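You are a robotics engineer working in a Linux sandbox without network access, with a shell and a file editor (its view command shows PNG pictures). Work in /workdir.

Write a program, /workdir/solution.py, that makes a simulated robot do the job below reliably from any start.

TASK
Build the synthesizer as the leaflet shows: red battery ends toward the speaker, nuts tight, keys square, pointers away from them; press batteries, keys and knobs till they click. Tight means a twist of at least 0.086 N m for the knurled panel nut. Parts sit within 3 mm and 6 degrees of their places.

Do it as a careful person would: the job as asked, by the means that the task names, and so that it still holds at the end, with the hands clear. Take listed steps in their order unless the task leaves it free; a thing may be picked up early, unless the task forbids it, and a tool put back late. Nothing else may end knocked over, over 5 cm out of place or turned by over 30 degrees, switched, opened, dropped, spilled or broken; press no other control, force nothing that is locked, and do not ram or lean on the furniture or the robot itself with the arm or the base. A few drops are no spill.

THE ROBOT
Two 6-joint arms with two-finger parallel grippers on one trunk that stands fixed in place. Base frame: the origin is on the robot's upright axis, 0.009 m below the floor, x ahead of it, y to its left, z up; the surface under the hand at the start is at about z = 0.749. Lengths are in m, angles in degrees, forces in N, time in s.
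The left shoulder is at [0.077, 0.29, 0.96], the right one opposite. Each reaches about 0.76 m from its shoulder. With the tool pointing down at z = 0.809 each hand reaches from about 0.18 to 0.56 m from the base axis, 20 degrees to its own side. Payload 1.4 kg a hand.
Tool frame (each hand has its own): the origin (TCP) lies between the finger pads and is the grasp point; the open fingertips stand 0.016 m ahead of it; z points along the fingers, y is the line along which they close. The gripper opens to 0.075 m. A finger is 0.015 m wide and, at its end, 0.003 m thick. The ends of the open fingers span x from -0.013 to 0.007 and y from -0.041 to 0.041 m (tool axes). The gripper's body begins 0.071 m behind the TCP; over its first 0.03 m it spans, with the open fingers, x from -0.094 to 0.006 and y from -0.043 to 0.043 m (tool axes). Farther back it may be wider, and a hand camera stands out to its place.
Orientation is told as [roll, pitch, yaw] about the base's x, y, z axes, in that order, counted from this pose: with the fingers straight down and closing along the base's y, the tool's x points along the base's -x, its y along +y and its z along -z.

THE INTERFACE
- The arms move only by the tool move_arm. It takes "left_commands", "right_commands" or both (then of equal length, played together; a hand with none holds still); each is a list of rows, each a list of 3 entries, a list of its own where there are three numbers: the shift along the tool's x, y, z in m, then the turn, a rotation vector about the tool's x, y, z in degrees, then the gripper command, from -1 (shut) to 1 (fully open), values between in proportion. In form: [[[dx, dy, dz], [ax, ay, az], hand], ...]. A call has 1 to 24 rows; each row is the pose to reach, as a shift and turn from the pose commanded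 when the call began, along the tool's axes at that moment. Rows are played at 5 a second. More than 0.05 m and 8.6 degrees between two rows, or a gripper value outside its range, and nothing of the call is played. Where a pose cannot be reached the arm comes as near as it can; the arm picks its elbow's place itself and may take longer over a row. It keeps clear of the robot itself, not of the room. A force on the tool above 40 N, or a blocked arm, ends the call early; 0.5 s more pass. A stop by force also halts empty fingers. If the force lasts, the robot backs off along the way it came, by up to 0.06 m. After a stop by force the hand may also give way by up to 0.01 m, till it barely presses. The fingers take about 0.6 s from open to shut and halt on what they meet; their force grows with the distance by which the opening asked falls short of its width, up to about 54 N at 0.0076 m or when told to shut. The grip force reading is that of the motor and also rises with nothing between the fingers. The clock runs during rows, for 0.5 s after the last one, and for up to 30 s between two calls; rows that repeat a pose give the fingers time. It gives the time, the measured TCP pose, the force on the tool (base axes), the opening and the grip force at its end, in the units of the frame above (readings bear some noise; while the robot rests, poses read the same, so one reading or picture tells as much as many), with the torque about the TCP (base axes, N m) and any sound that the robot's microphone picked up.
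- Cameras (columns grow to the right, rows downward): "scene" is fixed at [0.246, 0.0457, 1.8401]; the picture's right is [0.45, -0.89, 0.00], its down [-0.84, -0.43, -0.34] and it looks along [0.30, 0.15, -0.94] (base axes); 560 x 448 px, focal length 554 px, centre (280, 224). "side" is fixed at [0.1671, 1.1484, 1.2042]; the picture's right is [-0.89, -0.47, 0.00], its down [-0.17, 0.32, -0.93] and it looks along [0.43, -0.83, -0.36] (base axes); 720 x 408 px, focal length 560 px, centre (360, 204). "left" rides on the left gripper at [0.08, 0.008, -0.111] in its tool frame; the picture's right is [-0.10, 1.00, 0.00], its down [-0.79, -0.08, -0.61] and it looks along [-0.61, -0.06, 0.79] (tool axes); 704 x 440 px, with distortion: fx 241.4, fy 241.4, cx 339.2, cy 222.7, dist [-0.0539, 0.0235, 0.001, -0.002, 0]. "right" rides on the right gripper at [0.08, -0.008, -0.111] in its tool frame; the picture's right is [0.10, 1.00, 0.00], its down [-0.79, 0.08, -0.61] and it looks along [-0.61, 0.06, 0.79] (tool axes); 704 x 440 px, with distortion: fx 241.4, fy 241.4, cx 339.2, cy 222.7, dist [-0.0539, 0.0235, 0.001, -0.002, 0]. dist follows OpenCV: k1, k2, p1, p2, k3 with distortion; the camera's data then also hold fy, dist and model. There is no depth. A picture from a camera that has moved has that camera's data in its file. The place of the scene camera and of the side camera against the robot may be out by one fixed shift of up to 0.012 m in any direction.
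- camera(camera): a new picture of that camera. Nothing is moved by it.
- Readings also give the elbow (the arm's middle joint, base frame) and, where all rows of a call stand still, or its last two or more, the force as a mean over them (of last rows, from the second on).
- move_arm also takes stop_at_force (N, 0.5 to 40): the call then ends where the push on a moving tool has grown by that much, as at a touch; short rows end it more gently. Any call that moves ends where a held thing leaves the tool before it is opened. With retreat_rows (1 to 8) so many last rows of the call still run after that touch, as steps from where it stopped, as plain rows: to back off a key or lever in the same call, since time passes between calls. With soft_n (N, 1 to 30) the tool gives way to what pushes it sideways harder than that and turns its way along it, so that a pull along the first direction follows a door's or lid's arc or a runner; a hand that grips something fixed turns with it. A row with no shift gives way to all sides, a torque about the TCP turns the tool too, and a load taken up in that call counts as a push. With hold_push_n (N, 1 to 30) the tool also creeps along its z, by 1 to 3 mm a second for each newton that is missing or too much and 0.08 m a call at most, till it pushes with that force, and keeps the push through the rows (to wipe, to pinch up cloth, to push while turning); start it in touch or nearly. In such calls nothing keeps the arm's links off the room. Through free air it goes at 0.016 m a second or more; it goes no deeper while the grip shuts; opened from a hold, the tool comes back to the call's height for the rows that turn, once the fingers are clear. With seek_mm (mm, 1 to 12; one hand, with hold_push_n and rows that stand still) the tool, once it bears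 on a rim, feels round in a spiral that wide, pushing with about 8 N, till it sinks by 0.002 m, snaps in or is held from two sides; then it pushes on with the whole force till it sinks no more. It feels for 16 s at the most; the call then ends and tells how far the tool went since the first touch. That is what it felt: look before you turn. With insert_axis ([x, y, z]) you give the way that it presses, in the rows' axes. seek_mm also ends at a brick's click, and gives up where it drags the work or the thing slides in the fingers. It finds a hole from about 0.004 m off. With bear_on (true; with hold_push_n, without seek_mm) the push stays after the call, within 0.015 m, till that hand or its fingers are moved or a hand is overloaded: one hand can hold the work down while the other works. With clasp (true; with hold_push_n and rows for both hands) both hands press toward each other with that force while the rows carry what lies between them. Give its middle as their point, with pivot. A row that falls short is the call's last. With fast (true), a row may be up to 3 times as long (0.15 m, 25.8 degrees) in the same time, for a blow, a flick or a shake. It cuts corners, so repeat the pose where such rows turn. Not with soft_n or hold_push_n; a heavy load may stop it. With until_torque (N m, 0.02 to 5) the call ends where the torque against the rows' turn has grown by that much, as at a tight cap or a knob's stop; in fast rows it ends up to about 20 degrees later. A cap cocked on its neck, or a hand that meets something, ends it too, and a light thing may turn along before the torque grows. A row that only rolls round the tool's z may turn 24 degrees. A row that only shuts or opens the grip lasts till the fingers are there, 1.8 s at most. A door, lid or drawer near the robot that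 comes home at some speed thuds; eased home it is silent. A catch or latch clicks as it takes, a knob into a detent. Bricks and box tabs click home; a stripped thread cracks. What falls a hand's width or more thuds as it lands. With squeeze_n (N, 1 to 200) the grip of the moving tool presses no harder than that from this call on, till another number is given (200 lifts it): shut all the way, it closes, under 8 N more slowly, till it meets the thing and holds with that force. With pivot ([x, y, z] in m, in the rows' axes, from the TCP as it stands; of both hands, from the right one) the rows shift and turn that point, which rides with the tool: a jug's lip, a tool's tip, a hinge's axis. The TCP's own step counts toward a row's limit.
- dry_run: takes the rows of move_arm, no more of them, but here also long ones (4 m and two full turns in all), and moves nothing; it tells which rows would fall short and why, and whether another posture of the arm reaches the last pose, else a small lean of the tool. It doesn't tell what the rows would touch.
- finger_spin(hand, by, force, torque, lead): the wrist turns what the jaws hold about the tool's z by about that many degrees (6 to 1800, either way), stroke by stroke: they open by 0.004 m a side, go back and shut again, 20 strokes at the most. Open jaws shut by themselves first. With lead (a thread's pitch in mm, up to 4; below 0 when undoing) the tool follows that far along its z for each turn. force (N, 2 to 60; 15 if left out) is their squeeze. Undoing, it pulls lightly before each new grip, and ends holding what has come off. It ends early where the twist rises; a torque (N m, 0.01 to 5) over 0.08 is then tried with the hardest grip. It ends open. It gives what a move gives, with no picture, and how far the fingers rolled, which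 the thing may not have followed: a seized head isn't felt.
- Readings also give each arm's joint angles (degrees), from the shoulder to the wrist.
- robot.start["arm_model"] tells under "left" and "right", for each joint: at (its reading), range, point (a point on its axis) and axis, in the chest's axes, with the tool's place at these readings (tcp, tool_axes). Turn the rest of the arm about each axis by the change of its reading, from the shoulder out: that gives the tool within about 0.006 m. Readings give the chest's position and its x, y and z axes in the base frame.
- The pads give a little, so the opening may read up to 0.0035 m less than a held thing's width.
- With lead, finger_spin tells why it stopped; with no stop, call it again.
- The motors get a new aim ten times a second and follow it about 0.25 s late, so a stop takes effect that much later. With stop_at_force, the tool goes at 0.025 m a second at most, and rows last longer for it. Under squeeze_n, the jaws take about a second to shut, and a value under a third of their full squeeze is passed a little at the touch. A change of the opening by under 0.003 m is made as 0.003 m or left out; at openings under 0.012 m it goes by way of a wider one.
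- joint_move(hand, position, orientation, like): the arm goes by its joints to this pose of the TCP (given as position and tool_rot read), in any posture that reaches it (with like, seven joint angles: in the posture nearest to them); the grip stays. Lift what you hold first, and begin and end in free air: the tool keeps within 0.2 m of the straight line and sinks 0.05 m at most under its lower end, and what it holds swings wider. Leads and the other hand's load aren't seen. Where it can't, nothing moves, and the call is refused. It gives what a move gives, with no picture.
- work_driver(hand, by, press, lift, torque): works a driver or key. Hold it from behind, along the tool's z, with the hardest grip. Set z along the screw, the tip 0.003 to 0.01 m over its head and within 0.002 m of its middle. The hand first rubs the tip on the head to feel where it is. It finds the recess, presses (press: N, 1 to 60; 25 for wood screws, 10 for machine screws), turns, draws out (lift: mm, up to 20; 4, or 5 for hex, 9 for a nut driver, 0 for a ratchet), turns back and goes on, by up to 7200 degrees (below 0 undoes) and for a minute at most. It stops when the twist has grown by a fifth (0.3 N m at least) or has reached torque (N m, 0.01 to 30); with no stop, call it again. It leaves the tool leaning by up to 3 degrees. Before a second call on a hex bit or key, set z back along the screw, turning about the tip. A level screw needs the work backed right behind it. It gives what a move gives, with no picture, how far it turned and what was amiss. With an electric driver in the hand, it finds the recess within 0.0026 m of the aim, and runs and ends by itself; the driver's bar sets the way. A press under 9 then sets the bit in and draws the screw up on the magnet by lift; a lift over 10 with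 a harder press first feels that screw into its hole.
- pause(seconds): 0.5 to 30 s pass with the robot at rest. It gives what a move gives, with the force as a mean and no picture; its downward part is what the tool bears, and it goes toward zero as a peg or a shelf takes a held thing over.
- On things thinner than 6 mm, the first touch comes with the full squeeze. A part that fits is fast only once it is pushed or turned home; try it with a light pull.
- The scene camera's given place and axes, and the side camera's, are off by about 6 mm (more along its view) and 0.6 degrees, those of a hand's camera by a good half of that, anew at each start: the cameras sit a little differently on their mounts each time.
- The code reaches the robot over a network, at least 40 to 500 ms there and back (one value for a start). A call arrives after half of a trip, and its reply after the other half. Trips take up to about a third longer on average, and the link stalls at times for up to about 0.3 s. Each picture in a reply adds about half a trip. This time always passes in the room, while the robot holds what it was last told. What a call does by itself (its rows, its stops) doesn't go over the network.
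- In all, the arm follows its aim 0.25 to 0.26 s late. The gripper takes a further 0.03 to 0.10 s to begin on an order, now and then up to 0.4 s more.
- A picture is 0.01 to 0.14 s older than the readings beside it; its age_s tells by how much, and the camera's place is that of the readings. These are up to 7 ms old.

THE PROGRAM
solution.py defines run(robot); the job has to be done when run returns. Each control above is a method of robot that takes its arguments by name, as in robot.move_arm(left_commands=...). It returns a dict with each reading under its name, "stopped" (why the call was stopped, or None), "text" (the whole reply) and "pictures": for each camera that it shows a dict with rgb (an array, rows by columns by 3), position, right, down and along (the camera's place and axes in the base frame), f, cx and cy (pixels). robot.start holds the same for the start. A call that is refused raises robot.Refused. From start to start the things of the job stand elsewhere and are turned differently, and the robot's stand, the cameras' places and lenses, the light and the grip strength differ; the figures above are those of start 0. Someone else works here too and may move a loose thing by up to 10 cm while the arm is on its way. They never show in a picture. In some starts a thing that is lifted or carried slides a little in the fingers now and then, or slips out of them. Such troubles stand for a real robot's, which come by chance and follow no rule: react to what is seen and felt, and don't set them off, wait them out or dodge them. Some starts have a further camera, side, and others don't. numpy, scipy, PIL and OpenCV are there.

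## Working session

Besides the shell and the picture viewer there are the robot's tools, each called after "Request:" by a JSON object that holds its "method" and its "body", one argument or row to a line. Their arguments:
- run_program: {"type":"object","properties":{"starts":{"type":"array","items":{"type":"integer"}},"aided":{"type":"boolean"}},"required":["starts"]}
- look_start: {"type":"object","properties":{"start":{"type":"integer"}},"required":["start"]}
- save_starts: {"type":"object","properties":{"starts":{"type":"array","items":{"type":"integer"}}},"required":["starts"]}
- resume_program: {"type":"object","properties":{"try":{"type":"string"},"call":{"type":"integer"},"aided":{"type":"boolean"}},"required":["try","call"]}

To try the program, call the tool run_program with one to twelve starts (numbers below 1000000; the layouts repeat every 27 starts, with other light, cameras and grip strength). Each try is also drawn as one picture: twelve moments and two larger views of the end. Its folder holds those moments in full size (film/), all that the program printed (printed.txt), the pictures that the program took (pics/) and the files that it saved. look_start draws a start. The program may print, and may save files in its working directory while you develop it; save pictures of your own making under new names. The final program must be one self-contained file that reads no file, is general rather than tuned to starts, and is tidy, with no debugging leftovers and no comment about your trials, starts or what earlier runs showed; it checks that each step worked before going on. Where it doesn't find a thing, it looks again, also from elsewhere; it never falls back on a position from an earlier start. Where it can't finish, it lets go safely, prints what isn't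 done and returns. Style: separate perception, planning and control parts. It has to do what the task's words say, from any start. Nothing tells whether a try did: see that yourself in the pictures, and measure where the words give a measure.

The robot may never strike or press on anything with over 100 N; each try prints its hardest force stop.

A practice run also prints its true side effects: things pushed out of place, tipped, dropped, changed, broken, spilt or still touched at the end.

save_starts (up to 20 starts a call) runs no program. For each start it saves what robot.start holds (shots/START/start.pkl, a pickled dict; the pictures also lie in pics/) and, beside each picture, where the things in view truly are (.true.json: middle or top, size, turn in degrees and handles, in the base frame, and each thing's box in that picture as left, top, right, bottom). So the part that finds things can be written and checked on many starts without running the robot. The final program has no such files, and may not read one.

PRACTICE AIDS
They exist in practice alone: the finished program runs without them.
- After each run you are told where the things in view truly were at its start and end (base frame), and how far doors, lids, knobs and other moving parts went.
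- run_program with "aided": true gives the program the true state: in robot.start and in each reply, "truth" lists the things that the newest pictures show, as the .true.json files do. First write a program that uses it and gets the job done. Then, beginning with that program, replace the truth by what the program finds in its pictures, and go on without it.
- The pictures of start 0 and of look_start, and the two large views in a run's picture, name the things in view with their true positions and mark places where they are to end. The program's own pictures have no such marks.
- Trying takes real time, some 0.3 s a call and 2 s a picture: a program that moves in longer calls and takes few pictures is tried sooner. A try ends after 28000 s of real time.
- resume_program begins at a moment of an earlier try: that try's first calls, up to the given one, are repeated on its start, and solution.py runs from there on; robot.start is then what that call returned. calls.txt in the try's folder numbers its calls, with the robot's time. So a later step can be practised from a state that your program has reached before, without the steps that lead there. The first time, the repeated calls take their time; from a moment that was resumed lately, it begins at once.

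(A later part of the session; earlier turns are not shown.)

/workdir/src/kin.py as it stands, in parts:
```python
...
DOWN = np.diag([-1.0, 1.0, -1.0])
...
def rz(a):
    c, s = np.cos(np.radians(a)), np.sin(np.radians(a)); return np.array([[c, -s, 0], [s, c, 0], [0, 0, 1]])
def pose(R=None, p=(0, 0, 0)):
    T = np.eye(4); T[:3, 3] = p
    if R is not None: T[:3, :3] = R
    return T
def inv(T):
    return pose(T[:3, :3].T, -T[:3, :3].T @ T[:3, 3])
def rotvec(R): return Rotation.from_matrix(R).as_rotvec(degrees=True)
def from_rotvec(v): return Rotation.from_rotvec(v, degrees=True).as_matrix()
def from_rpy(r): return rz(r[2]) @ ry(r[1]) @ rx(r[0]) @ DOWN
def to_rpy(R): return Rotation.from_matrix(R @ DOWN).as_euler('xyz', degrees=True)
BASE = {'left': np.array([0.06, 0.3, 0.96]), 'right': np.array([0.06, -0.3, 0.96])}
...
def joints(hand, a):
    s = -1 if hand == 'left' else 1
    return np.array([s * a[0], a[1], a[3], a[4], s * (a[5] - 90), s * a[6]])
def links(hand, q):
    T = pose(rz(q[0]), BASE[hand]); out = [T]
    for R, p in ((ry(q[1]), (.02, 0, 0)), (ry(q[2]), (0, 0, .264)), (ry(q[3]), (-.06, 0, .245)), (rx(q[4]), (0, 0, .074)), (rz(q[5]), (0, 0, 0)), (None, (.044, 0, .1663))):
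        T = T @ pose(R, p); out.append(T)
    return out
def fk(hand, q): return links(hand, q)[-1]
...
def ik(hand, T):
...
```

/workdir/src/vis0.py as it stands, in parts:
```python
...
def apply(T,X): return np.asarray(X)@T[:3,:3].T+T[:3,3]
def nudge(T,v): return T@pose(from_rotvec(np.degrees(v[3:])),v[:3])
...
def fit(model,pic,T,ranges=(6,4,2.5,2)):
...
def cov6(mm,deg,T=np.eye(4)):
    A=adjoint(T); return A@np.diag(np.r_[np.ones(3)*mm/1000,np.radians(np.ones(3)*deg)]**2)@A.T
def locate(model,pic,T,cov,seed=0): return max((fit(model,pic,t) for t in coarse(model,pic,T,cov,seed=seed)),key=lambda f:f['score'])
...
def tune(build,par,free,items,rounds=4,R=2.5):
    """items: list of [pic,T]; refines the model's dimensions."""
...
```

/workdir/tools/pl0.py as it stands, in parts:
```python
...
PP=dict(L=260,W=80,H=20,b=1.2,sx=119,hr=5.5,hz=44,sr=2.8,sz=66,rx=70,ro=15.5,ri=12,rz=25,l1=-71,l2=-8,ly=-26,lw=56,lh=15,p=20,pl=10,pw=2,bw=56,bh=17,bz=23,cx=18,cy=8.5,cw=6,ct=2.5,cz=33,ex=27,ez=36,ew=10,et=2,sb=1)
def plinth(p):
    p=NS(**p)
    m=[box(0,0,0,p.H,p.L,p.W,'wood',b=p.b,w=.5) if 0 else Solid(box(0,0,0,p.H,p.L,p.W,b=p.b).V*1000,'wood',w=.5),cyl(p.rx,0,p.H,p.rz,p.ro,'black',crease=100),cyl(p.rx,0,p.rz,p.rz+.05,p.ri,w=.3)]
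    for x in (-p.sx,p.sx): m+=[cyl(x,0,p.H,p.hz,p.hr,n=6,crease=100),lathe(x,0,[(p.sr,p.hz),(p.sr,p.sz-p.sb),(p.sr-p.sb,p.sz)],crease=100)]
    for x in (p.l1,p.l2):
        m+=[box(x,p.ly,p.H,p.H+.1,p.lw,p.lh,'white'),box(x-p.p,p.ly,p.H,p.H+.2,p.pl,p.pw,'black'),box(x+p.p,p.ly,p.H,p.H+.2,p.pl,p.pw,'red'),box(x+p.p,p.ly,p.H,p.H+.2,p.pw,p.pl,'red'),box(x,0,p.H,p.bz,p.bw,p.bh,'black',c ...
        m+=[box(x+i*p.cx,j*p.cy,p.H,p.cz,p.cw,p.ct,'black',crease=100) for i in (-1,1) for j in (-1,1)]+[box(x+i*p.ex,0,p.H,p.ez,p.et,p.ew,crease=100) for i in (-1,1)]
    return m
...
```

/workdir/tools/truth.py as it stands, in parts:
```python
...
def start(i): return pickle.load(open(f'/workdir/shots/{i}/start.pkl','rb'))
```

View /workdir/v/a.png

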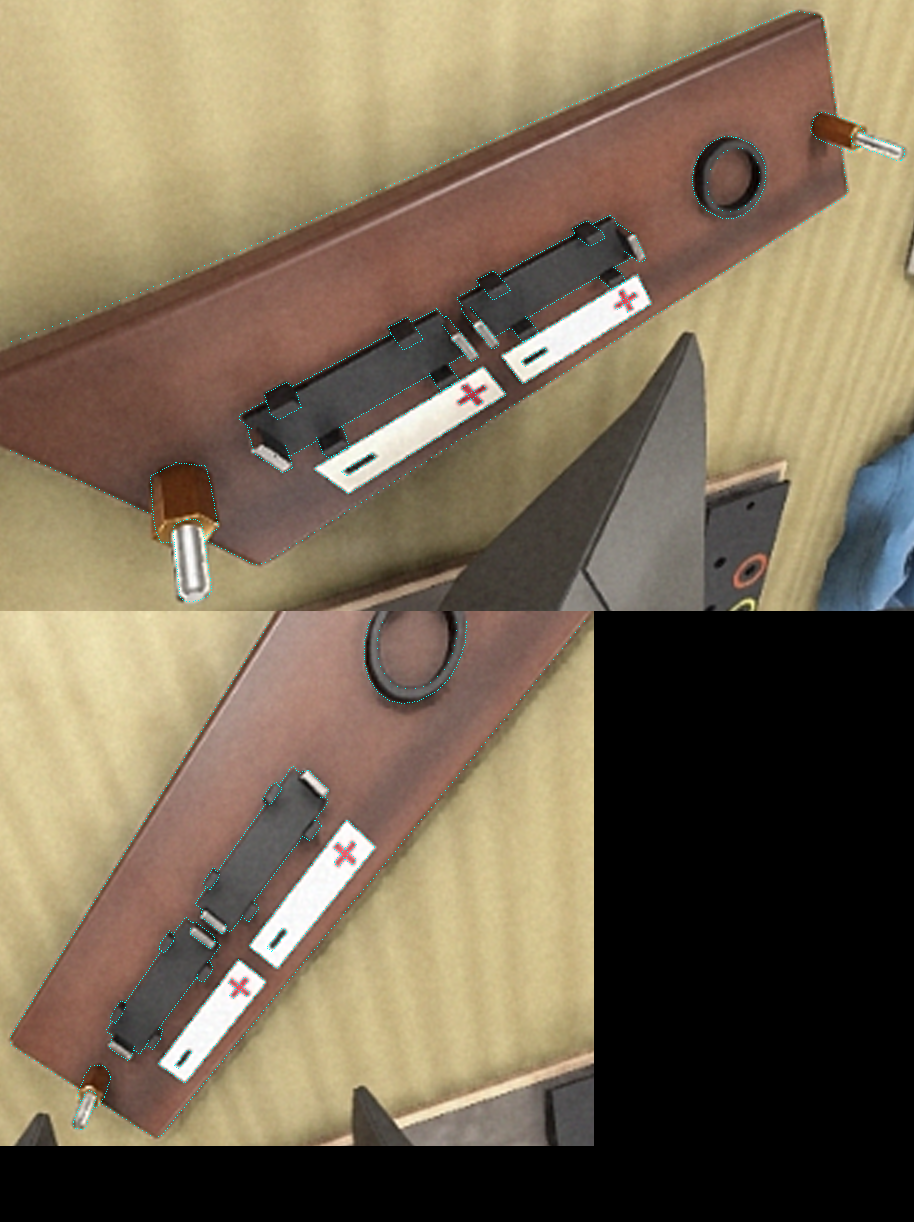

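```bash
cd /workdir; export OPENBLAS_NUM_THREADS=1; python3 - <<'E'
import sys; sys.path[:0]=['tools','src']
from pl0 import *
out=pickle.load(open('v/pl.pkl','rb')); par=pickle.load(open('v/plpar.pkl','rb')); par.update(sx=118,sb=.8)
items=[[l['P'],l['fit']['T']] for st in out for l in out[st][0]]
par=tune(plinth,par,[k for k in PP if k not in('sx','H','sb')],items,6); M=plinth(par); pickle.dump(par,open('v/plpar.pkl','wb'))
for st,(L,P,mask) in out.items():
    for l in L:
        p=l['P']; f=l['fit']=max([fit(M,p,l['fit']['T'])]+[locate(M,p,inv(p.T)@P,cov6(6,2.5,inv(P)@l['tool']),seed=k) for k in range(2)],key=lambda f:f['score']); f=l['fit']=fit(M,p,f['T'],(3,2,2)); p._im=None
        e=inv(l['tool'])@P@inv(f['T'])@inv(p.T)@l['tool']; R=l['tool'][:3,:3]
        if st in (2,9): print(st,round(f['score'],2),'tool',e[:3,3]*1000,rotvec(e[:3,:3]),'base',R@e[:3,3]*1000,R@rotvec(e[:3,:3]),joints('left',l['read']['left_joint angles']).round())
pickle.dump(out,open('v/pl.pkl','wb'))
E
```

```text
0.631 {'L': 259.72, 'W': 79.17, 'H': 20, 'b': 2.14, 'sx': 118, 'hr': 5.54, 'hz': 40.81, 'sr': 2.11, 'sz': 67.56, 'rx': 68.15, 'ro': 15.07, 'ri': 12.22, 'rz': 25.36, 'l1': -70.14, 'l2': -8.07, 'ly': -24.98, 'lw': 55.56, 'lh': 14.48, 'p': 19.22, 'pl': 9.43, 'pw': 2.41, 'bw': 55.64, 'bh': 16.78, 'bz': 22.8, 'cx': 17.04, 'cy': 9.09, 'cw': 5.8, 'ct': 2.7, 'cz': 30.91, 'ex': 27.56, 'ez': 34.25, 'ew': 9.34, 'et': 2.49, 'sb': 0.8}
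2 0.71 tool [ 6.12  0.37 -2.62] [-0.64  0.98 -2.  ] base [-3.54  5.45  1.5 ] [-0.47 -0.59  2.19] [-20.   9. 134.  -1. -22.  56.]
2 0.68 tool [ 4.2   2.61 -2.5 ] [ 1.09  2.46 -0.7 ] base [1.44 3.39 4.13] [1.88 0.56 1.98] [-27.   8. 128.  19. -18.  76.]
2 0.71 tool [ 3.83 -0.24 -3.98] [-0.82  1.94 -1.08] base [-1.53  3.33  4.14] [ 1.8  -0.67  1.38] [-25.  23. 104.  46. -10.  58.]
2 0.66 tool [1.47 0.35 3.61] [-1.38 -0.91 -2.21] base [ 1.83 -2.21 -2.66] [-0.53  1.81  2.01] [ 11.  -3. 143.   1.  19. -81.]
2 0.71 tool [ 0.61 -1.18 -3.8 ] [-3.02  0.55 -1.57] base [-0.04 -1.42  3.77] [3.18 0.61 1.19] [-2. 36. 78. 74. -3. -4.]
2 0.76 tool [ 3.22 -2.63 -1.45] [-2.04  0.34 -0.94] base [-3.73 -2.31  0.23] [ 1.75 -0.05  1.45] [-17.  39.  78.  50. -11.  -8.]
2 0.7 tool [ 4.02 -5.15  3.32] [-4.59 -1.3  -1.73] base [ 2.41 -6.79 -1.29] [3.31 3.42 1.76] [  1.  23. 101.  43.  14. -55.]
2 0.67 tool [2.77 1.19 1.71] [-0.98 -0.51 -1.1 ] base [-2.7  -1.82 -1.18] [1.06 0.7  0.91] [  8.  50.  52.  84.  12. -44.]
2 0.61 tool [ 7.3  -1.73  2.34] [-1.55 -2.3  -0.83] base [ 0.11 -7.34 -2.8 ] [2.39 0.75 1.45] [  9.  28.  95.  44.  -1. -64.]
2 0.72 tool [ 2.14  0.77 -4.17] [-1.78  1.33 -1.32] base [-0.86  1.03  4.56] [ 2.22 -0.66  1.16] [-13.  42.  69.  73. -13.  33.]
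2 0.67 tool [1.97 0.08 1.35] [-1.28 -1.23 -1.4 ] base [-0.48 -1.72 -1.58] [1.31 0.68 1.72] [  4.  14. 109.  46.  -3. -66.]
2 0.63 tool [4.05 0.2  2.59] [-1.21 -0.85 -1.7 ] base [-0.34 -4.22 -2.3 ] [0.4  1.2  1.87] [ 10.  21. 110.  26.  13. -66.]
2 0.74 tool [ 1.23  0.41 -1.46] [-0.49 -0.82 -1.41] base [-1.   -0.88  1.43] [ 1.02 -0.27  1.33] [ -7.  48.  58.  78.  -6. -59.]
2 0.67 tool [ 7.96 -2.38 -3.55] [-0.66  1.77 -1.6 ] base [0.23 8.02 4.16] [ 1.43 -1.31  1.54] [-27.  20. 105.  56.  -4.  82.]
2 0.7 tool [ 3.78  0.36 -0.49] [-1.39 -0.62 -1.31] base [-3.55 -1.36 -0.4 ] [ 1.24 -0.15  1.57] [ -4.  21.  93.  54.  -9. -30.]
2 0.72 tool [ 7.17 -0.7  -1.19] [-0.36  1.38 -2.28] base [-2.09  6.34 -2.96] [-0.41  0.91  2.5 ] [-15.   0. 144. -10.   7.  55.]
9 0.64 tool [ -2.12   3.78 -12.17] [-2.35  0.47  0.56] base [-5.37 -0.99 11.71] [ 0.74 -2.34  0.14] [-40.   5. 139.  -1. -22.  55.]
9 0.62 tool [  0.27   3.56 -10.72] [-2.3   0.67 -0.38] base [-2.73 -0.53 10.95] [-0.7  -2.31  0.25] [-48.   5. 131.  18. -19.  76.]
9 0.62 tool [-0.96  0.49 -8.27] [-2.38 -0.74  0.04] base [-1.45 -1.37  8.1 ] [-1.18 -2.16 -0.38] [-45.  22. 106.  45. -10.  57.]
9 0.65 tool [ 7.89 -2.15 -6.79] [ 1.53 -1.82  1.57] base [-5.87 -4.5   7.63] [ 1.37 -2.49  0.28] [ -9.  -4. 144.   1.  20. -80.]
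9 0.59 tool [ 3.12 -2.71 -2.56] [-1.83 -2.96 -0.09] base [-3.54 -1.83  2.77] [ 0.75 -3.38 -0.36] [-23.  30.  87.  70.  -3.  -4.]
9 0.68 tool [ 2.51 -2.62 -6.62] [-0.57 -2.15 -0.1 ] base [-5.05 -1.68  5.36] [-0.33 -2.2  -0.1 ] [-33.  39.  80.  50. -11.  -9.]
9 0.63 tool [ 5.4  -0.49 -3.83] [ 0.83 -2.22  0.97] base [-4.61 -2.44  4.11] [ 0.74 -2.44 -0.18] [-17.  22. 102.  42.  14. -55.]
9 0.56 tool [-2.53  4.06 -0.77] [2.15 0.02 1.01] base [-0.26  4.84 -0.06] [-1.86 -1.38 -0.53] [ -9.  44.  63.  79.  11. -44.]
9 0.69 tool [ 4.54  0.2  -5.89] [ 1.89 -1.79  0.46] base [-4.07 -3.56  5.11] [ 0.5  -2.57 -0.32] [ -8.  23. 102.  41.  -1. -63.]
9 0.61 tool [ 0.03 -2.84 -6.2 ] [-2.9  -1.09 -0.25] base [-2.91 -2.57  5.6 ] [ 0.26 -3.07 -0.46] [-31.  36.  78.  69. -13.  33.]
9 0.66 tool [ 5.82 -0.98 -6.11] [ 1.53 -2.48  0.54] base [-4.22 -4.99  5.43] [ 0.95 -2.79 -0.34] [-17.  13. 110.  46.  -3. -66.]
9 0.62 tool [ 4.58 -0.57 -6.68] [ 1.6  -1.64  0.84] base [-4.51 -2.22  6.38] [ 0.6  -2.36  0.02] [ -7.  16. 116.  24.  13. -65.]
9 0.64 tool [ 6.05 -1.33 -3.62] [ 1.42 -2.45  0.02] base [-4.13 -4.96  3.14] [ 0.22 -2.8  -0.38] [-24.  48.  59.  78.  -6. -58.]
9 0.58 tool [ 1.29  1.65 -8.25] [-2.85 -0.06  0.07] base [ 1.71 -0.57  8.31] [-1.85 -2.15 -0.29] [-48.  19. 106.  55.  -4.  82.]
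9 0.64 tool [ 3.83 -2.61 -7.78] [-0.06 -2.09  0.13] base [-5.09 -3.57  6.59] [ 0.34 -2.05 -0.2 ] [-24.  19.  99.  52.  -9. -30.]
9 0.68 tool [-3.01  2.86 -8.99] [-2.19  0.19  0.91] base [-2.75  2.3   9.23] [ 0.18 -2.31  0.52] [-35.  -2. 147. -10.   7.  55.]
```

```bash
cd /workdir; export OPENBLAS_NUM_THREADS=1; cat > tools/cal0.py <<'E'
import sys; sys.path[:0]=['tools','src']
from pl0 import *
from scipy.optimize import least_squares
out=pickle.load(open('v/pl.pkl','rb'))
def log6(T): return np.r_[T[:3,3],np.radians(rotvec(T[:3,:3]))]
def torques(h,q):
    F=links(h,q); ms=[(1.5,apply(F[1],[0,0,.13]),1),(1.0,apply(F[2],[-.05,0,.12]),2),(.45,apply(F[3],[0,0,.06]),3),(.4,apply(F[4],[0,0,.02]),4),(.7,apply(F[5],[0,0,.07]),5)]
    ax=[2,1,1,1,0,2]
    return np.array([sum(F[j][:3,ax[j]]@np.cross(c-F[j][:3,3],[0,0,-9.81*m]) for m,c,k in ms if k>=j) for j in range(6)])
G=dict(obj=[.003]*3+[.0001,.0001,.005],cam=[.003]*3+[.007]*3,off=[2.]*6,sag=[1e-6,.15,.15,.5,.5,1e-6],play=[.3]*6,gplay=[.3]*6,base=[.01]*3+[.01]*3,tilt=[.01]*12,ln=[.002]*18)
for st,(L,P,mask) in out.items():
    qs=[ik('left',l['tool']) for l in L]; taus=[torques('left',q) for q in qs]; dirs=[np.sign(qs[i]-qs[i-1]) for i in range(len(qs))]; dirs[0]=np.sign(qs[0]-joints('left',truth.start(st)['left_joint angles']))
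    for use in (['obj','cam','off'],['obj','cam','off','sag'],['obj','cam','off','sag','play'],['obj','cam','off','sag','gplay'],['obj','cam','off','sag','tilt','ln'],['obj','cam','off','sag','tilt','ln','play','gplay']):
        def unpack(x):
            d={k:np.zeros(len(v)) for k,v in G.items()}; i=0
            for k in use: d[k]=x[i:i+len(G[k])]*G[k]; i+=len(G[k])
            return d
        def res(x,show=False):
            d=unpack(x); r=[]; e=[]
            for l,q,tau,s in zip(L,qs,taus,dirs):
                F=links('left',q+d['off']+d['sag']*tau+d['play']*s+d['gplay']*np.tanh(tau/.1)); T=F[0]
                for j in range(6): T=nudge(T,np.r_[d['ln'][3*j:3*j+3],np.insert(d['tilt'][2*j:2*j+2],[2,1,1,1,0,2][j],0)])@inv(F[j])@F[j+1] if 'tilt' in use else F[j+1]
                C=nudge(T@inv(l['tool'])@l['P'].T,d['cam']); dl=log6(inv(l['fit']['T'])@inv(C)@nudge(P,d['obj']))
                r.append(np.linalg.cholesky(l['fit']['H']/l['fit']['w'].sum()).T@dl/.1)
            if show: return np.linalg.norm(r,axis=1)*.1
            return np.r_[np.ravel(r),x]
        s=least_squares(res,np.zeros(sum(len(G[k]) for k in use)),loss='soft_l1',f_scale=3,max_nfev=12); d=unpack(s.x)
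        print(st,use[3:],'rms px med %.2f'%np.median(res(s.x,True)),'cost',round(s.cost), *([d['off'],d['sag'],d['play'],d['cam'][:3]*1000,np.degrees(d['cam'][3:]),d['obj'][:3]*1000] if use[-1]=='play' else []))
E
python3 tools/cal0.py
```

```text
2 [] rms px med 0.59 cost 260
2 ['sag'] rms px med 0.61 cost 255
2 ['sag', 'play'] rms px med 0.33 cost 116 [-1.2  -0.04 -0.32  0.35 -2.27 -2.61] [ 0.    0.03  0.12  0.31  1.19 -0.  ] [-0.09 -0.07 -0.05 -0.07 -0.1  -0.03] [-0.2  -3.98 -1.7 ] [-0.27  0.15  0.03] [-4.5   0.88 -4.01]
2 ['sag', 'gplay'] rms px med 0.52 cost 181
2 ['sag', 'tilt', 'ln'] rms px med 0.40 cost 168
2 ['sag', 'tilt', 'ln', 'play', 'gplay'] rms px med 0.22 cost 65
13 [] rms px med 0.72 cost 372
13 ['sag'] rms px med 1.26 cost 712
13 ['sag', 'play'] rms px med 1.49 cost 940 [ 0.64  0.02  0.15  1.99  0.03 -0.61] [ 0.   -0.05  0.02  0.12 -0.04  0.  ] [-0.36 -0.05  0.09 -0.15 -0.04  0.03] [-0.04 -5.83 -3.93] [ 0.5   0.03 -0.01] [ 2.74  0.06 -0.28]
13 ['sag', 'gplay'] rms px med 0.62 cost 344
13 ['sag', 'tilt', 'ln'] rms px med 1.14 cost 695
13 ['sag', 'tilt', 'ln', 'play', 'gplay'] rms px med 1.18 cost 649
1 [] rms px med 0.63 cost 324
1 ['sag'] rms px med 0.83 cost 465
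1 ['sag', 'play'] rms px med 0.58 cost 337 [ 0.08  0.08  0.14  1.02 -1.19 -2.48] [-0.   -0.02  0.02  0.22  0.04 -0.  ] [-0.11 -0.07 -0.   -0.03 -0.07  0.  ] [-1.95 -2.98 -4.16] [ 0.22 -0.06 -0.09] [-1.97 -0.59 -0.38]
1 ['sag', 'gplay'] rms px med 0.72 cost 425
1 ['sag', 'tilt', 'ln'] rms px med 0.64 cost 366
1 ['sag', 'tilt', 'ln', 'play', 'gplay'] rms px med 0.32 cost 108
9 [] rms px med 0.49 cost 190
9 ['sag'] rms px med 0.38 cost 151
9 ['sag', 'play'] rms px med 0.31 cost 88 [-0.57 -1.48  0.52 -2.08 -1.05 -0.08] [-0.    0.1  -0.04  0.61  1.55 -0.  ] [-0.1  -0.06 -0.02 -0.02 -0.06  0.  ] [ 0.59 -2.8  -2.96] [-0.08 -0.05 -0.03] [-6.75 -1.57 -2.17]
9 ['sag', 'gplay'] rms px med 0.36 cost 126
9 ['sag', 'tilt', 'ln'] rms px med 0.30 cost 98
9 ['sag', 'tilt', 'ln', 'play', 'gplay'] rms px med 0.23 cost 45
```

```bash
cd /workdir; export OPENBLAS_NUM_THREADS=1; sed -i "s/s=least_squares(res,np.zeros(sum(len(G\[k\]) for k in use)),loss='soft_l1',f_scale=3,max_nfev=12)/s=least_squares(res,np.zeros(sum(len(G[k]) for k in use)),method='lm',ftol=1e-3); s=least_squares(res,s.x,loss='soft_l1',f_scale=3,max_nfev=8)/" tools/cal0.py; sed -i "s/if use\[-1\]=='play' else/if use[-1]=='play' else [d['play'],d['gplay'],res(s.x,True)] if len(use)>7 else/" tools/cal0.py; python3 tools/cal0.py
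```

```text
2 [] rms px med 0.62 cost 216
2 ['sag'] rms px med 0.51 cost 188
2 ['sag', 'play'] rms px med 0.33 cost 116 [-1.2  -0.02 -0.34  0.35 -2.27 -2.61] [ 0.    0.03  0.12  0.31  1.17 -0.  ] [-0.09 -0.07 -0.05 -0.07 -0.1  -0.03] [-0.19 -3.97 -1.69] [-0.27  0.15  0.03] [-4.46  0.84 -4.03]
2 ['sag', 'gplay'] rms px med 0.43 cost 165
2 ['sag', 'tilt', 'ln'] rms px med 0.28 cost 120
2 ['sag', 'tilt', 'ln', 'play', 'gplay'] rms px med 0.24 cost 55 [-0.11 -0.05 -0.03 -0.04 -0.04 -0.02] [-0.    0.   -0.01  0.09  0.34  0.  ] [0.31 0.33 0.13 0.3  0.28 0.29 0.42 0.21 0.32 0.14 0.17 0.15 0.27 0.16 0.13 0.18]
13 [] rms px med 0.65 cost 310
13 ['sag'] rms px med 0.46 cost 257
13 ['sag', 'play'] rms px med 0.35 cost 184 [-0.07 -0.29 -1.55  3.34  0.19 -1.34] [-0.    0.    0.38  0.53  2.08 -0.  ] [-0.15 -0.03  0.02  0.   -0.05  0.01] [ 0.21 -5.67 -5.66] [0.02 0.24 0.08] [14.57  4.69 -1.63]
13 ['sag', 'gplay'] rms px med 0.53 cost 228
13 ['sag', 'tilt', 'ln'] rms px med 0.46 cost 227
13 ['sag', 'tilt', 'ln', 'play', 'gplay'] rms px med 0.29 cost 136 [-0.14 -0.04 -0.    0.02 -0.02  0.01] [-0.   -0.01 -0.01  0.11  0.23  0.  ] [0.22 0.13 0.24 0.29 0.29 0.3  1.76 0.47 0.18 0.28 0.39 0.19 0.2  0.86 0.17 0.4 ]
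1 [] rms px med 0.68 cost 258
1 ['sag'] rms px med 0.56 cost 212
1 ['sag', 'play'] rms px med 0.36 cost 143 [-0.11  0.36 -2.73  1.66 -0.96 -2.86] [-0.   -0.02  0.53  0.23  1.32  0.  ] [-0.1  -0.05  0.    0.02 -0.04  0.  ] [-2.07 -3.44 -6.32] [-0.3   0.04 -0.03] [-6.58 -3.3  -1.09]
1 ['sag', 'gplay'] rms px med 0.47 cost 185
1 ['sag', 'tilt', 'ln'] rms px med 0.42 cost 167
1 ['sag', 'tilt', 'ln', 'play', 'gplay'] rms px med 0.25 cost 90 [-0.09 -0.02  0.    0.02  0.   -0.01] [-0.    0.01 -0.02  0.13  0.26  0.  ] [0.25 0.3  0.21 0.23 0.36 0.33 0.48 1.   0.17 0.2  0.27 0.06 0.26 0.18 0.55 0.22]
9 [] rms px med 0.48 cost 190
9 ['sag'] rms px med 0.38 cost 151
9 ['sag', 'play'] rms px med 0.31 cost 88 [-0.57 -1.47  0.51 -2.08 -1.05 -0.08] [ 0.    0.1  -0.04  0.61  1.55 -0.  ] [-0.1  -0.06 -0.02 -0.02 -0.06  0.  ] [ 0.59 -2.8  -2.96] [-0.08 -0.05 -0.03] [-6.75 -1.57 -2.17]
9 ['sag', 'gplay'] rms px med 0.36 cost 126
9 ['sag', 'tilt', 'ln'] rms px med 0.30 cost 98
9 ['sag', 'tilt', 'ln', 'play', 'gplay'] rms px med 0.17 cost 37 [-0.1  -0.03 -0.02 -0.03 -0.02 -0.01] [ 0.   -0.03  0.02  0.03  0.4   0.  ] [0.35 0.21 0.1  0.23 0.21 0.13 0.29 0.3  0.1  0.18 0.16 0.15 0.11 0.2  0.17 0.16]
```

```bash
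cd /workdir
cat > src/exp.py <<'E'
import time, pickle, os
np.set_printoptions(precision=2,suppress=True,linewidth=150)
LOG=[]; F=open('log.txt','w')
def log(*a): print(*a,file=F,flush=True)
class X:
    def __init__(s,robot):
        s.robot=robot; s.r=robot.start; s.TR=s.r.get('truth'); s.cmd={h:s.meas(h) for h in BASE}; s.g={h:1 for h in BASE}
    def find(s,n): return [t for t in s.TR if n in t['name']]
    def meas(s,h): return pose(from_rpy(s.r[h+'_tool_rot']),s.r[h+'_position'])
    def q(s,h): return ik(h,s.meas(h))
    def jm(s,h,T):
        s.r=s.robot.joint_move(hand=h,position=T[:3,3].tolist(),orientation=to_rpy(T[:3,:3]).tolist()); s.cmd[h]=T
    def mv(s,h,Ts,g=None,step=.03,**kw):
        if g is not None: s.g[h]=g
        if not isinstance(Ts,list): Ts=[Ts]
        rows=[]; A=s.cmd[h]
        for T in Ts:
            D=inv(A)@T; rv=rotvec(D[:3,:3]); n=int(max(np.ceil(np.linalg.norm(D[:3,3])/step),np.ceil(np.linalg.norm(rv)/7),1))
            for k in range(1,n+1):
                E=inv(s.cmd[h])@A@pose(from_rotvec(rv*k/n),D[:3,3]*k/n); rows.append([E[:3,3].tolist(),rotvec(E[:3,:3]).tolist(),s.g[h]])
            A=T
        s.r=s.robot.move_arm(**{h+'_commands':rows},**kw); s.cmd[h]=A
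        return s.r
    def say(s,h,*a):
        r=s.r; log(*a,r['time'],np.array(r[h+'_position'])*1000,r[h+'_tool_rot'],r[h+'_wrist_force'],r[h+'_opening'],r[h+'_grasp_force'],r['stopped'],[l for l in r['text'].split('\n') if not l.startswith(('left_','right_','chest','time')) and 'joints allow' not in l])
    def cam(s,c,tag):
        r=s.robot.camera(camera=c); LOG.append(dict(tag=tag,cam=c,pic=r['pictures'][c],read={k:v for k,v in s.r.items() if k not in('pictures','truth')},truth=r['truth'])); return r
E
cat src/kin.py src/exp.py > solution.py; cat >> solution.py <<'E'
def run(robot):
    x=X(robot); h='right'
    T=pose(DOWN,(.40,-.15,.86)); x.jm(h,T); q0=ik(h,T)
    for a in list(np.arange(0,2.1,.25))+list(np.arange(1.75,-2.1,-.25))+list(np.arange(-1.75,.1,.25))+[2,2,0,-2,-2,-1]:
        x.mv(h,fk(h,q0+a*np.array([1,1,-1,1,1,1]))); log(a,x.q(h)-q0,x.r[h+'_wrist_force'],x.r['time'])
    x.r=robot.pause(seconds=5); log(x.q(h)-q0)
    x.jm('left',pose(DOWN,(.36,.33,.87)))
    for g in (1,.5,0,-.5,-.8,-1):
        for hh in BASE:
            x.mv(hh,x.cmd[hh],g); x.say(hh,g); x.cam(hh,'finger')
    # hands look at each other
    x.jm('left',pose(rz(-90)@DOWN,(.36,.1,.95)))
    for yaw,g,y in ((0,1,-.0),(90,1,-.0),(-90,0,-.03),(45,-1,-.0)):
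        try:
            x.jm('right',pose(rz(yaw)@DOWN,(.36,y,.86))); x.mv('right',x.cmd['right'],g); x.mv('left',x.cmd['left'],1); x.cam('left','other'); x.cam('side','other')
        except robot.Refused as e: log(e)
    x.jm('right',pose(DOWN,(.25,-.35,.95)))
    h='left'; P=x.find('plinth')[0]; z=P['foot_top_z'][0]; PT=pose(rz(P['yaw']),P['centre'][:2]+[z])
    st=min([(PT@[a,0,.045,1])[:3] for a in (-.118,.118)],key=lambda p:p[0])
    x.jm(h,pose(DOWN,st+[0,0,.08])); x.mv(h,pose(DOWN,st),0.2); x.say(h,'down'); x.cam(h,'stud')
    x.mv(h,x.cmd[h],-1,squeeze_n=20); x.say(h,'shut'); x.cam(h,'stud')
    for k in range(1,5):
        x.mv(h,pose(DOWN,st+[-.02*k,0,0]),step=.008); x.say(h,'drag'); log([t for t in x.cam(h,'stud')['truth'] if 'plinth' in t['name']])
    x.mv(h,x.cmd[h],0.2); x.mv(h,pose(DOWN,st+[-.08,0,.1])); x.say(h,'up')
    pickle.dump(LOG,open('log.pkl','wb'))
E
```

```text
(no output)
```

Request:
{"method": "run_program", "body": {
  "starts": [2,17],
  "aided": true
}}

```text
start 2: the program ran to its end; ended at 85 s after 87 calls; force stops 0; side effects: none; picture: runs/006_start2/film.png
truly, at the start (base frame, m): synthesizer plinth middle [0.43, 0.248, 0.771], turned 30.0 degrees; speaker middle [0.391, 0.537, 0.756], turned 42.0 degrees; circuit board middle [0.487, 0.593, 0.768], turned -85.0 degrees; front panel middle [0.539, -0.019, 0.758], turned -90.0 degrees; battery middle [0.407, 0.699, 0.753], turned -91.0 degrees; battery middle [0.255, 0.564, 0.745], turned -111.0 degrees; knurled panel nut middle [0.331, 0.03, 0.753], turned 33.0 degrees; knurled panel nut middle [0.412, -0.04, 0.753], turned 176.0 degrees; key cap middle [0.466, 0.066, 0.753], turned -82.0 degrees; key cap middle [0.459, 0.032, 0.753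], turned -90.0 degrees; key cap middle [0.457, -0.071, 0.753], turned 129.0 degrees; key cap middle [0.466, -0.157, 0.749], turned 2.0 degrees; key cap middle [0.459, -0.118, 0.753], turned -90.0 degrees; red knob middle [0.34, -0.076, 0.754], turned 13.0 degrees; yellow knob middle [0.327, -0.116, 0.754], turned 178.0 degrees; green knob middle [0.367, -0.135, 0.754], turned -172.0 degrees
truly, at the end (base frame, m): synthesizer plinth middle [0.374, 0.261, 0.771], turned 40.0 degrees; speaker middle [0.391, 0.537, 0.756], turned 42.0 degrees; circuit board middle [0.487, 0.593, 0.768], turned -85.0 degrees; front panel middle [0.539, -0.019, 0.758], turned -90.0 degrees; battery middle [0.407, 0.699, 0.753], turned -91.0 degrees; battery middle [0.255, 0.564, 0.745], turned -111.0 degrees; knurled panel nut middle [0.331, 0.03, 0.753], turned 33.0 degrees; knurled panel nut middle [0.412, -0.04, 0.753], turned 176.0 degrees; key cap middle [0.466, 0.066, 0.753], turned -82.0 degrees; key cap middle [0.459, 0.032, 0.753], turned -90.0 degrees; key cap middle [0.457, -0.071, 0.753], turned 129.0 degrees; key cap middle [0.466, -0.157, 0.749], turned 2.0 degrees; key cap middle [0.459, -0.118, 0.753], turned -90.0 degrees; red knob middle [0.34, -0.076, 0.754], turned 13.0 degrees; yellow knob middle [0.327, -0.116, 0.754], turned 178.0 degrees; green knob middle [0.367, -0.135, 0.754], turned -172.0 degrees

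start 17: the program ran to its end; ended at 67 s after 87 calls; force stops 0; side effects: none; picture: runs/006_start17/film.png
truly, at the start (base frame, m): synthesizer plinth middle [0.517, 0.168, 0.778], turned -3.0 degrees; speaker middle [0.497, 0.412, 0.76], turned 127.0 degrees; circuit board middle [0.664, 0.511, 0.776], turned -90.0 degrees; front panel middle [0.64, -0.06, 0.765], turned -97.0 degrees; battery middle [0.467, 0.568, 0.756], turned -28.0 degrees; battery middle [0.439, 0.545, 0.752], turned -106.0 degrees; knurled panel nut middle [0.393, -0.035, 0.752], turned -143.0 degrees; knurled panel nut middle [0.453, -0.113, 0.76], turned 177.0 degrees; key cap middle [0.595, 0.058, 0.76], turned -140.0 degrees; key cap middle [0.571, 0.01, 0.76], turned -165.0 degrees; key cap middle [0.56, -0.05, 0.76], turned -97.0 degrees; key cap middle [0.554, -0.1, 0.76], turned -97.0 degrees; key cap middle [0.548, -0.15, 0.76], turned -97.0 degrees; red knob middle [0.483, -0.183, 0.754], turned 13.0 degrees; yellow knob middle [0.516, 0.017, 0.761], turned 28.0 degrees; green knob middle [0.349, 0.03, 0.753], turned 33.0 degrees
truly, at the end (base frame, m): synthesizer plinth middle [0.47, 0.162, 0.778], turned -5.0 degrees; speaker middle [0.497, 0.412, 0.76], turned 127.0 degrees; circuit board middle [0.664, 0.511, 0.776], turned -90.0 degrees; front panel middle [0.64, -0.06, 0.765], turned -97.0 degrees; battery middle [0.467, 0.568, 0.756], turned -28.0 degrees; battery middle [0.439, 0.545, 0.752], turned -106.0 degrees; knurled panel nut middle [0.393, -0.035, 0.752], turned -143.0 degrees; knurled panel nut middle [0.453, -0.113, 0.76], turned 177.0 degrees; key cap middle [0.595, 0.058, 0.76], turned -140.0 degrees; key cap middle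 [0.571, 0.01, 0.76], turned -165.0 degrees; key cap middle [0.56, -0.05, 0.76], turned -97.0 degrees; key cap middle [0.554, -0.1, 0.76], turned -97.0 degrees; key cap middle [0.548, -0.15, 0.76], turned -97.0 degrees; red knob middle [0.483, -0.183, 0.754], turned 13.0 degrees; yellow knob middle [0.516, 0.017, 0.761], turned 28.0 degrees; green knob middle [0.349, 0.03, 0.753], turned 33.0 degrees
```

```bash
cd /workdir; cat $(ls -d runs/*start2 | tail -1)/log.txt | cut -c1-260;  sed -n 1,26p $(ls -d runs/*start17 | tail -1)/log.txt | cut -c1-48 | awk 'NR%2==1'
```

```text
0.0 [ 0.33 -0.77  0.62 -0.38 -0.01 -0.27] [-2.0, -1.7, 0.2] 2.4
0.25 [ 0.34 -0.68  0.6  -0.37 -0.04 -0.16] [-1.8, -0.7, 0.4] 3.4
0.5 [ 0.44 -0.09 -0.01  0.22  0.06  0.14] [-0.9, -1.5, 0.5] 4.3
0.75 [ 0.66  0.25 -0.42  0.81  0.5   0.76] [-2.6, -1.9, -0.2] 5.3
1.0 [ 0.73  0.24 -0.43  0.83  0.5   0.93] [-0.8, 0.1, 0.7] 6.3
1.25 [ 1.08  0.75 -0.91  1.21  0.97  1.28] [-1.6, -0.6, 0.0] 7.2
1.5 [ 1.13  0.71 -0.86  1.21  0.97  1.33] [-0.6, -0.5, 0.0] 8.2
1.75 [ 1.55  1.23 -1.41  1.72  1.3   1.76] [-2.0, -1.3, 0.6] 9.2
2.0 [ 1.78  1.2  -1.4   1.73  1.52  1.88] [-1.2, -1.0, 0.7] 10.2
1.75 [ 1.73  1.32 -1.56  1.76  1.52  1.84] [-2.3, -1.4, 0.5] 11.1
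1.5 [ 1.61  1.24 -1.47  1.62  1.47  1.82] [0.2, 0.2, 0.6] 12.1
1.25 [ 1.52  1.26 -1.57  1.7   1.47  1.73] [-0.7, 0.2, 0.0] 13.1
1.0 [ 1.45  1.3  -1.45  1.31  1.46  1.66] [1.8, 0.5, 0.9] 14.0
0.75 [ 1.    1.3  -1.41  1.2   1.06  1.3 ] [1.4, 0.4, 0.2] 15.0
0.5 [ 0.82  1.22 -0.97  0.76  0.89  0.72] [3.0, 1.0, -0.5] 16.2
0.25 [ 0.61  0.93 -0.47  0.38  0.74  0.52] [2.1, 0.5, -0.6] 17.1
0.0 [ 0.23  0.9  -0.37  0.33  0.3   0.13] [1.7, 0.5, -0.9] 18.1
-0.25 [-0.02  0.22  0.29 -0.43  0.19 -0.12] [3.7, 2.1, 1.4] 19.2
-0.5 [-0.47  0.21  0.38 -0.48 -0.26 -0.57] [1.1, 0.3, -0.2] 20.2
-0.75 [-0.45  0.21  0.39 -0.44 -0.16 -0.55] [0.9, 1.4, -0.8] 21.1
-1.0 [-0.76 -0.22  0.83 -1.01 -0.81 -0.76] [-0.2, 0.4, -0.1] 22.1
-1.25 [-1.   -0.54  1.18 -1.39 -0.89 -1.  ] [1.9, 1.6, -0.4] 23.1
-1.5 [-1.32 -0.61  1.11 -1.3  -1.31 -1.32] [3.2, 1.0, 0.1] 24.1
-1.75 [-1.56 -0.89  1.4  -1.52 -1.33 -1.45] [1.2, 0.7, 0.0] 25.0
-2.0 [-1.73 -1.09  1.56 -1.71 -1.36 -1.62] [4.0, 1.0, 0.9] 26.0
-1.75 [-1.68 -1.28  1.67 -1.71 -1.33 -1.67] [0.9, 0.9, -0.2] 27.0
-1.5 [-1.59 -1.29  1.71 -1.74 -1.33 -1.68] [1.6, 1.6, 0.4] 27.9
-1.25 [-1.42 -1.25  1.6  -1.32 -1.24 -1.61] [0.0, -1.3, 0.3] 28.9
-1.0 [-1.26 -1.2   1.64 -1.35 -1.05 -1.45] [-0.1, -1.1, -0.2] 29.9
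-0.75 [-1.06 -1.17  1.56 -1.3  -1.05 -1.26] [0.0, -0.3, 0.2] 30.9
-0.5 [-0.71 -0.93  0.7  -0.46 -0.71 -1.01] [-1.6, -1.0, 0.3] 31.8
-0.25 [-0.64 -0.91  0.77 -0.55 -0.7  -0.84] [-0.1, 0.1, 0.9] 32.8
0.0 [-0.15 -0.5   0.37 -0.07 -0.24 -0.45] [-1.3, -1.1, -1.2] 33.8
2 [ 2.01  1.27 -1.15  1.56  1.89  1.92] [-1.6, -1.2, -0.7] 34.7
2 [ 2.04  1.28 -1.17  1.57  1.89  1.95] [-2.1, -1.9, -0.8] 35.7
0 [ 0.38  0.85 -0.1  -0.02  0.47  0.38] [2.1, 1.1, -0.7] 36.7
-2 [-1.7  -1.29  1.76 -1.86 -1.52 -1.7 ] [-0.5, -0.3, -0.3] 37.6
-2 [-1.75 -1.3   1.76 -1.85 -1.52 -1.65] [1.9, -0.4, 0.4] 38.6
-1 [-1.26 -1.25  1.71 -1.34 -0.95 -1.16] [-1.1, -0.6, -0.2] 39.6
[-1.25 -1.24  1.7  -1.34 -0.95 -1.15]
1 47.7 [363.7 330.2 874.4] [0.0, -1.2, -0.3] [-0.5, 0.7, -0.1] 0.0749 0.2 None []
1 49.0 [ 400.7 -156.3  861. ] [1.2, -0.5, -0.1] [-0.4, -1.0, -0.1] 0.0749 0.0 None []
0.5 50.6 [361.3 329.7 872.5] [0.0, -0.5, -0.1] [-1.1, -0.8, 0.3] 0.0559 0.1 None []
0.5 52.2 [ 401.  -155.9  862. ] [1.3, -0.5, -0.1] [-1.3, -1.6, -0.9] 0.0559 0.1 None []
0 53.8 [361.1 329.7 872.2] [0.0, -0.3, -0.1] [-0.4, -0.4, -0.1] 0.0379 0.2 None []
0 55.3 [ 401.  -155.8  862. ] [1.3, -0.5, -0.1] [-1.7, -0.6, 0.3] 0.0379 0.0 None []
-0.5 56.9 [361.5 329.6 872.2] [0.1, -0.4, -0.2] [0.6, 0.0, -0.5] 0.019 0.2 None []
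-0.5 58.4 [ 401.4 -155.7  862.3] [1.3, -0.5, -0.1] [-0.8, 0.2, -0.7] 0.019 0.1 None []
-0.8 59.8 [361.5 329.8 872.2] [0.0, -0.5, -0.2] [1.2, -0.3, 0.0] 0.0079 0.2 None []
-0.8 61.6 [ 401.5 -155.7  862.3] [1.3, -0.6, -0.1] [0.1, -0.4, 0.0] 0.0079 0.1 None []
-1 63.2 [360.7 329.4 872.1] [0.0, -0.2, -0.2] [-1.5, -0.4, 0.4] 0.0 38.0 None []
-1 64.7 [ 401.5 -155.7  862.3] [1.3, -0.6, -0.1] [-0.9, -0.7, -0.5] 0.0 38.7 None []
it found no way there; nothing moved
it found no way there; nothing moved
it found no way there; nothing moved
it found no way there; nothing moved
down 71.8 [330.5 188.1 787.5] [-0.1, -0.6, -0.1] [0.1, 0.0, -0.1] 0.0454 0.0 None []
shut 75.0 [328.3 188.1 785.7] [-0.1, -0.2, -0.1] [-1.4, 0.7, 2.8] 0.0106 21.4 None []
drag 76.8 [325.8 186.8 786.1] [-0.7, -3.0, -0.3] [4.0, 1.1, 2.7] 0.0106 21.0 None []
[{'name': 'synthesizer plinth', 'centre': [0.43, 0.248, 0.771], 'size': [0.26, 0.08, 0.066], 'yaw': 30.0, 'tilt': 0, 'foot_top_z': [0.738, 0.804]}]
drag 78.5 [314.5 184.3 785.4] [-0.8, -5.3, 0.3] [5.6, 1.3, 1.6] 0.0106 21.3 None []
[{'name': 'synthesizer plinth', 'centre': [0.417, 0.253, 0.771], 'size': [0.26, 0.08, 0.066], 'yaw': 34.0, 'tilt': 0, 'foot_top_z': [0.738, 0.804]}]
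drag 80.3 [297.6 182.3 784.7] [-1.0, -6.1, 0.5] [3.9, 1.0, -0.5] 0.0106 21.7 None []
[{'name': 'synthesizer plinth', 'centre': [0.395, 0.259, 0.771], 'size': [0.26, 0.08, 0.066], 'yaw': 39.0, 'tilt': 0, 'foot_top_z': [0.738, 0.804]}]
drag 82.1 [276.7 182.2 783.2] [-1.5, -5.7, 0.7] [5.2, 1.4, 2.1] 0.0108 21.8 None []
[{'name': 'synthesizer plinth', 'centre': [0.376, 0.261, 0.771], 'size': [0.26, 0.08, 0.066], 'yaw': 40.0, 'tilt': 0, 'foot_top_z': [0.738, 0.804]}]
up 85.2 [247.7 191.8 879.9] [1.0, 0.2, -0.1] [0.0, -0.4, -0.4] 0.0446 0.1 None []
0.0 [ 0.08 -0.08 -0.05  0.1  -0.09  0.18] [0.2, 
0.5 [ 0.39 -0.02 -0.12  0.47  0.3   0.39] [-0.9,
1.0 [ 0.67  0.37 -0.74  0.87  0.44  0.57] [-0.7,
1.5 [ 1.52  0.87 -1.18  1.34  1.42  1.23] [-1.1,
2.0 [ 1.82  1.18 -1.44  1.69  1.57  1.73] [-3.5,
1.5 [ 1.68  1.15 -1.34  1.52  1.61  1.69] [-0.4,
1.0 [ 1.21  1.17 -1.31  1.14  1.1   1.41] [2.6, 
0.5 [ 0.76  1.15 -0.79  0.69  0.97  1.07] [1.3, 
0.0 [ 0.39  0.93 -0.31  0.2   0.43  0.39] [2.2, 
-0.5 [-0.22  0.33  0.11 -0.19  0.11 -0.02] [1.3,
-1.0 [-0.8  -0.03  0.48 -0.53 -0.5  -0.5 ] [1.0,
-1.5 [-1.4  -0.81  1.3  -1.28 -1.31 -1.29] [1.9,
-2.0 [-1.67 -1.05  1.52 -1.52 -1.43 -1.47] [-0.5
```

```bash
cd /workdir; cat src/kin.py src/exp.py > solution.py; cat >> solution.py <<'E'
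def run(robot):
    x=X(robot); h='right'; rng=np.random.default_rng(int(x.r['left_position'][0]*1e4))
    x.jm('left',pose(DOWN,(.3,.35,.95)))
    T=pose(DOWN,(.40,-.15,.87)); x.jm(h,T); d=np.array([.3,.75,.55,.35,.45,.35]); R=[]
    S={'plain':None,'ff':None,'ff2':None}
    for N in (6,12):
        for a0,a1 in ((4,1),(3,1.5),(2,.8)): S[f'alt{N}_{a0}_{a1}']=np.linspace(a0,a1,N)*(-1)**np.arange(N)
    S['sq12_2_.8']=np.repeat(np.linspace(2,.8,6)*(-1)**np.arange(6),2)
    S['sq20_2_.8']=np.repeat(np.linspace(2,.8,10)*(-1)**np.arange(10),2)
    S['alt22']=np.linspace(3,.8,22)*(-1)**np.arange(22)
    for rep in range(8):
        for k,v in S.items():
            T=pose(from_rotvec(rng.normal(0,1,3))@DOWN,np.array((.40,-.15,.87))+rng.normal(0,.004,3)); q=ik(h,T); q0=x.q(h); sg=np.sign(q-q0)
            if k=='plain': Ts=[T]
            elif k=='ff': Ts=[fk(h,q+d*sg)]
            elif k=='ff2': Ts=[fk(h,q+d*sg)]*3+[T]
            else: Ts=[fk(h,q+a*d*[1,1,-1,1,1,1]) for a in v]+[T]
            x.mv(h,Ts,step=.05); R.append((k,q,q0,x.q(h),x.meas(h)[:3,3]-T[:3,3]))
    pickle.dump(R,open('log.pkl','wb'))
E
cat > tools/an1.py <<'E'
import pickle,glob,numpy as np
np.set_printoptions(precision=2,suppress=True,linewidth=170)
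n=sorted(glob.glob('runs/*'))[-1].split('_')[0]
Rs=[pickle.load(open(f,'rb')) for f in glob.glob(n+'_*/log.pkl')]
for k in dict.fromkeys(r[0] for r in Rs[0]):
    E=[np.array([np.r_[r[4]*1000,r[3]-r[1]] for r in R if r[0]==k]) for R in Rs]
    print(f'{k:14}','rms',np.sqrt((np.vstack(E)**2).mean(0))[:3],'sd',np.sqrt(np.mean([e.var(0,ddof=1) for e in E],0)),'mean',np.vstack(E).mean(0)[3:])
E
```

```text
(no output)
```

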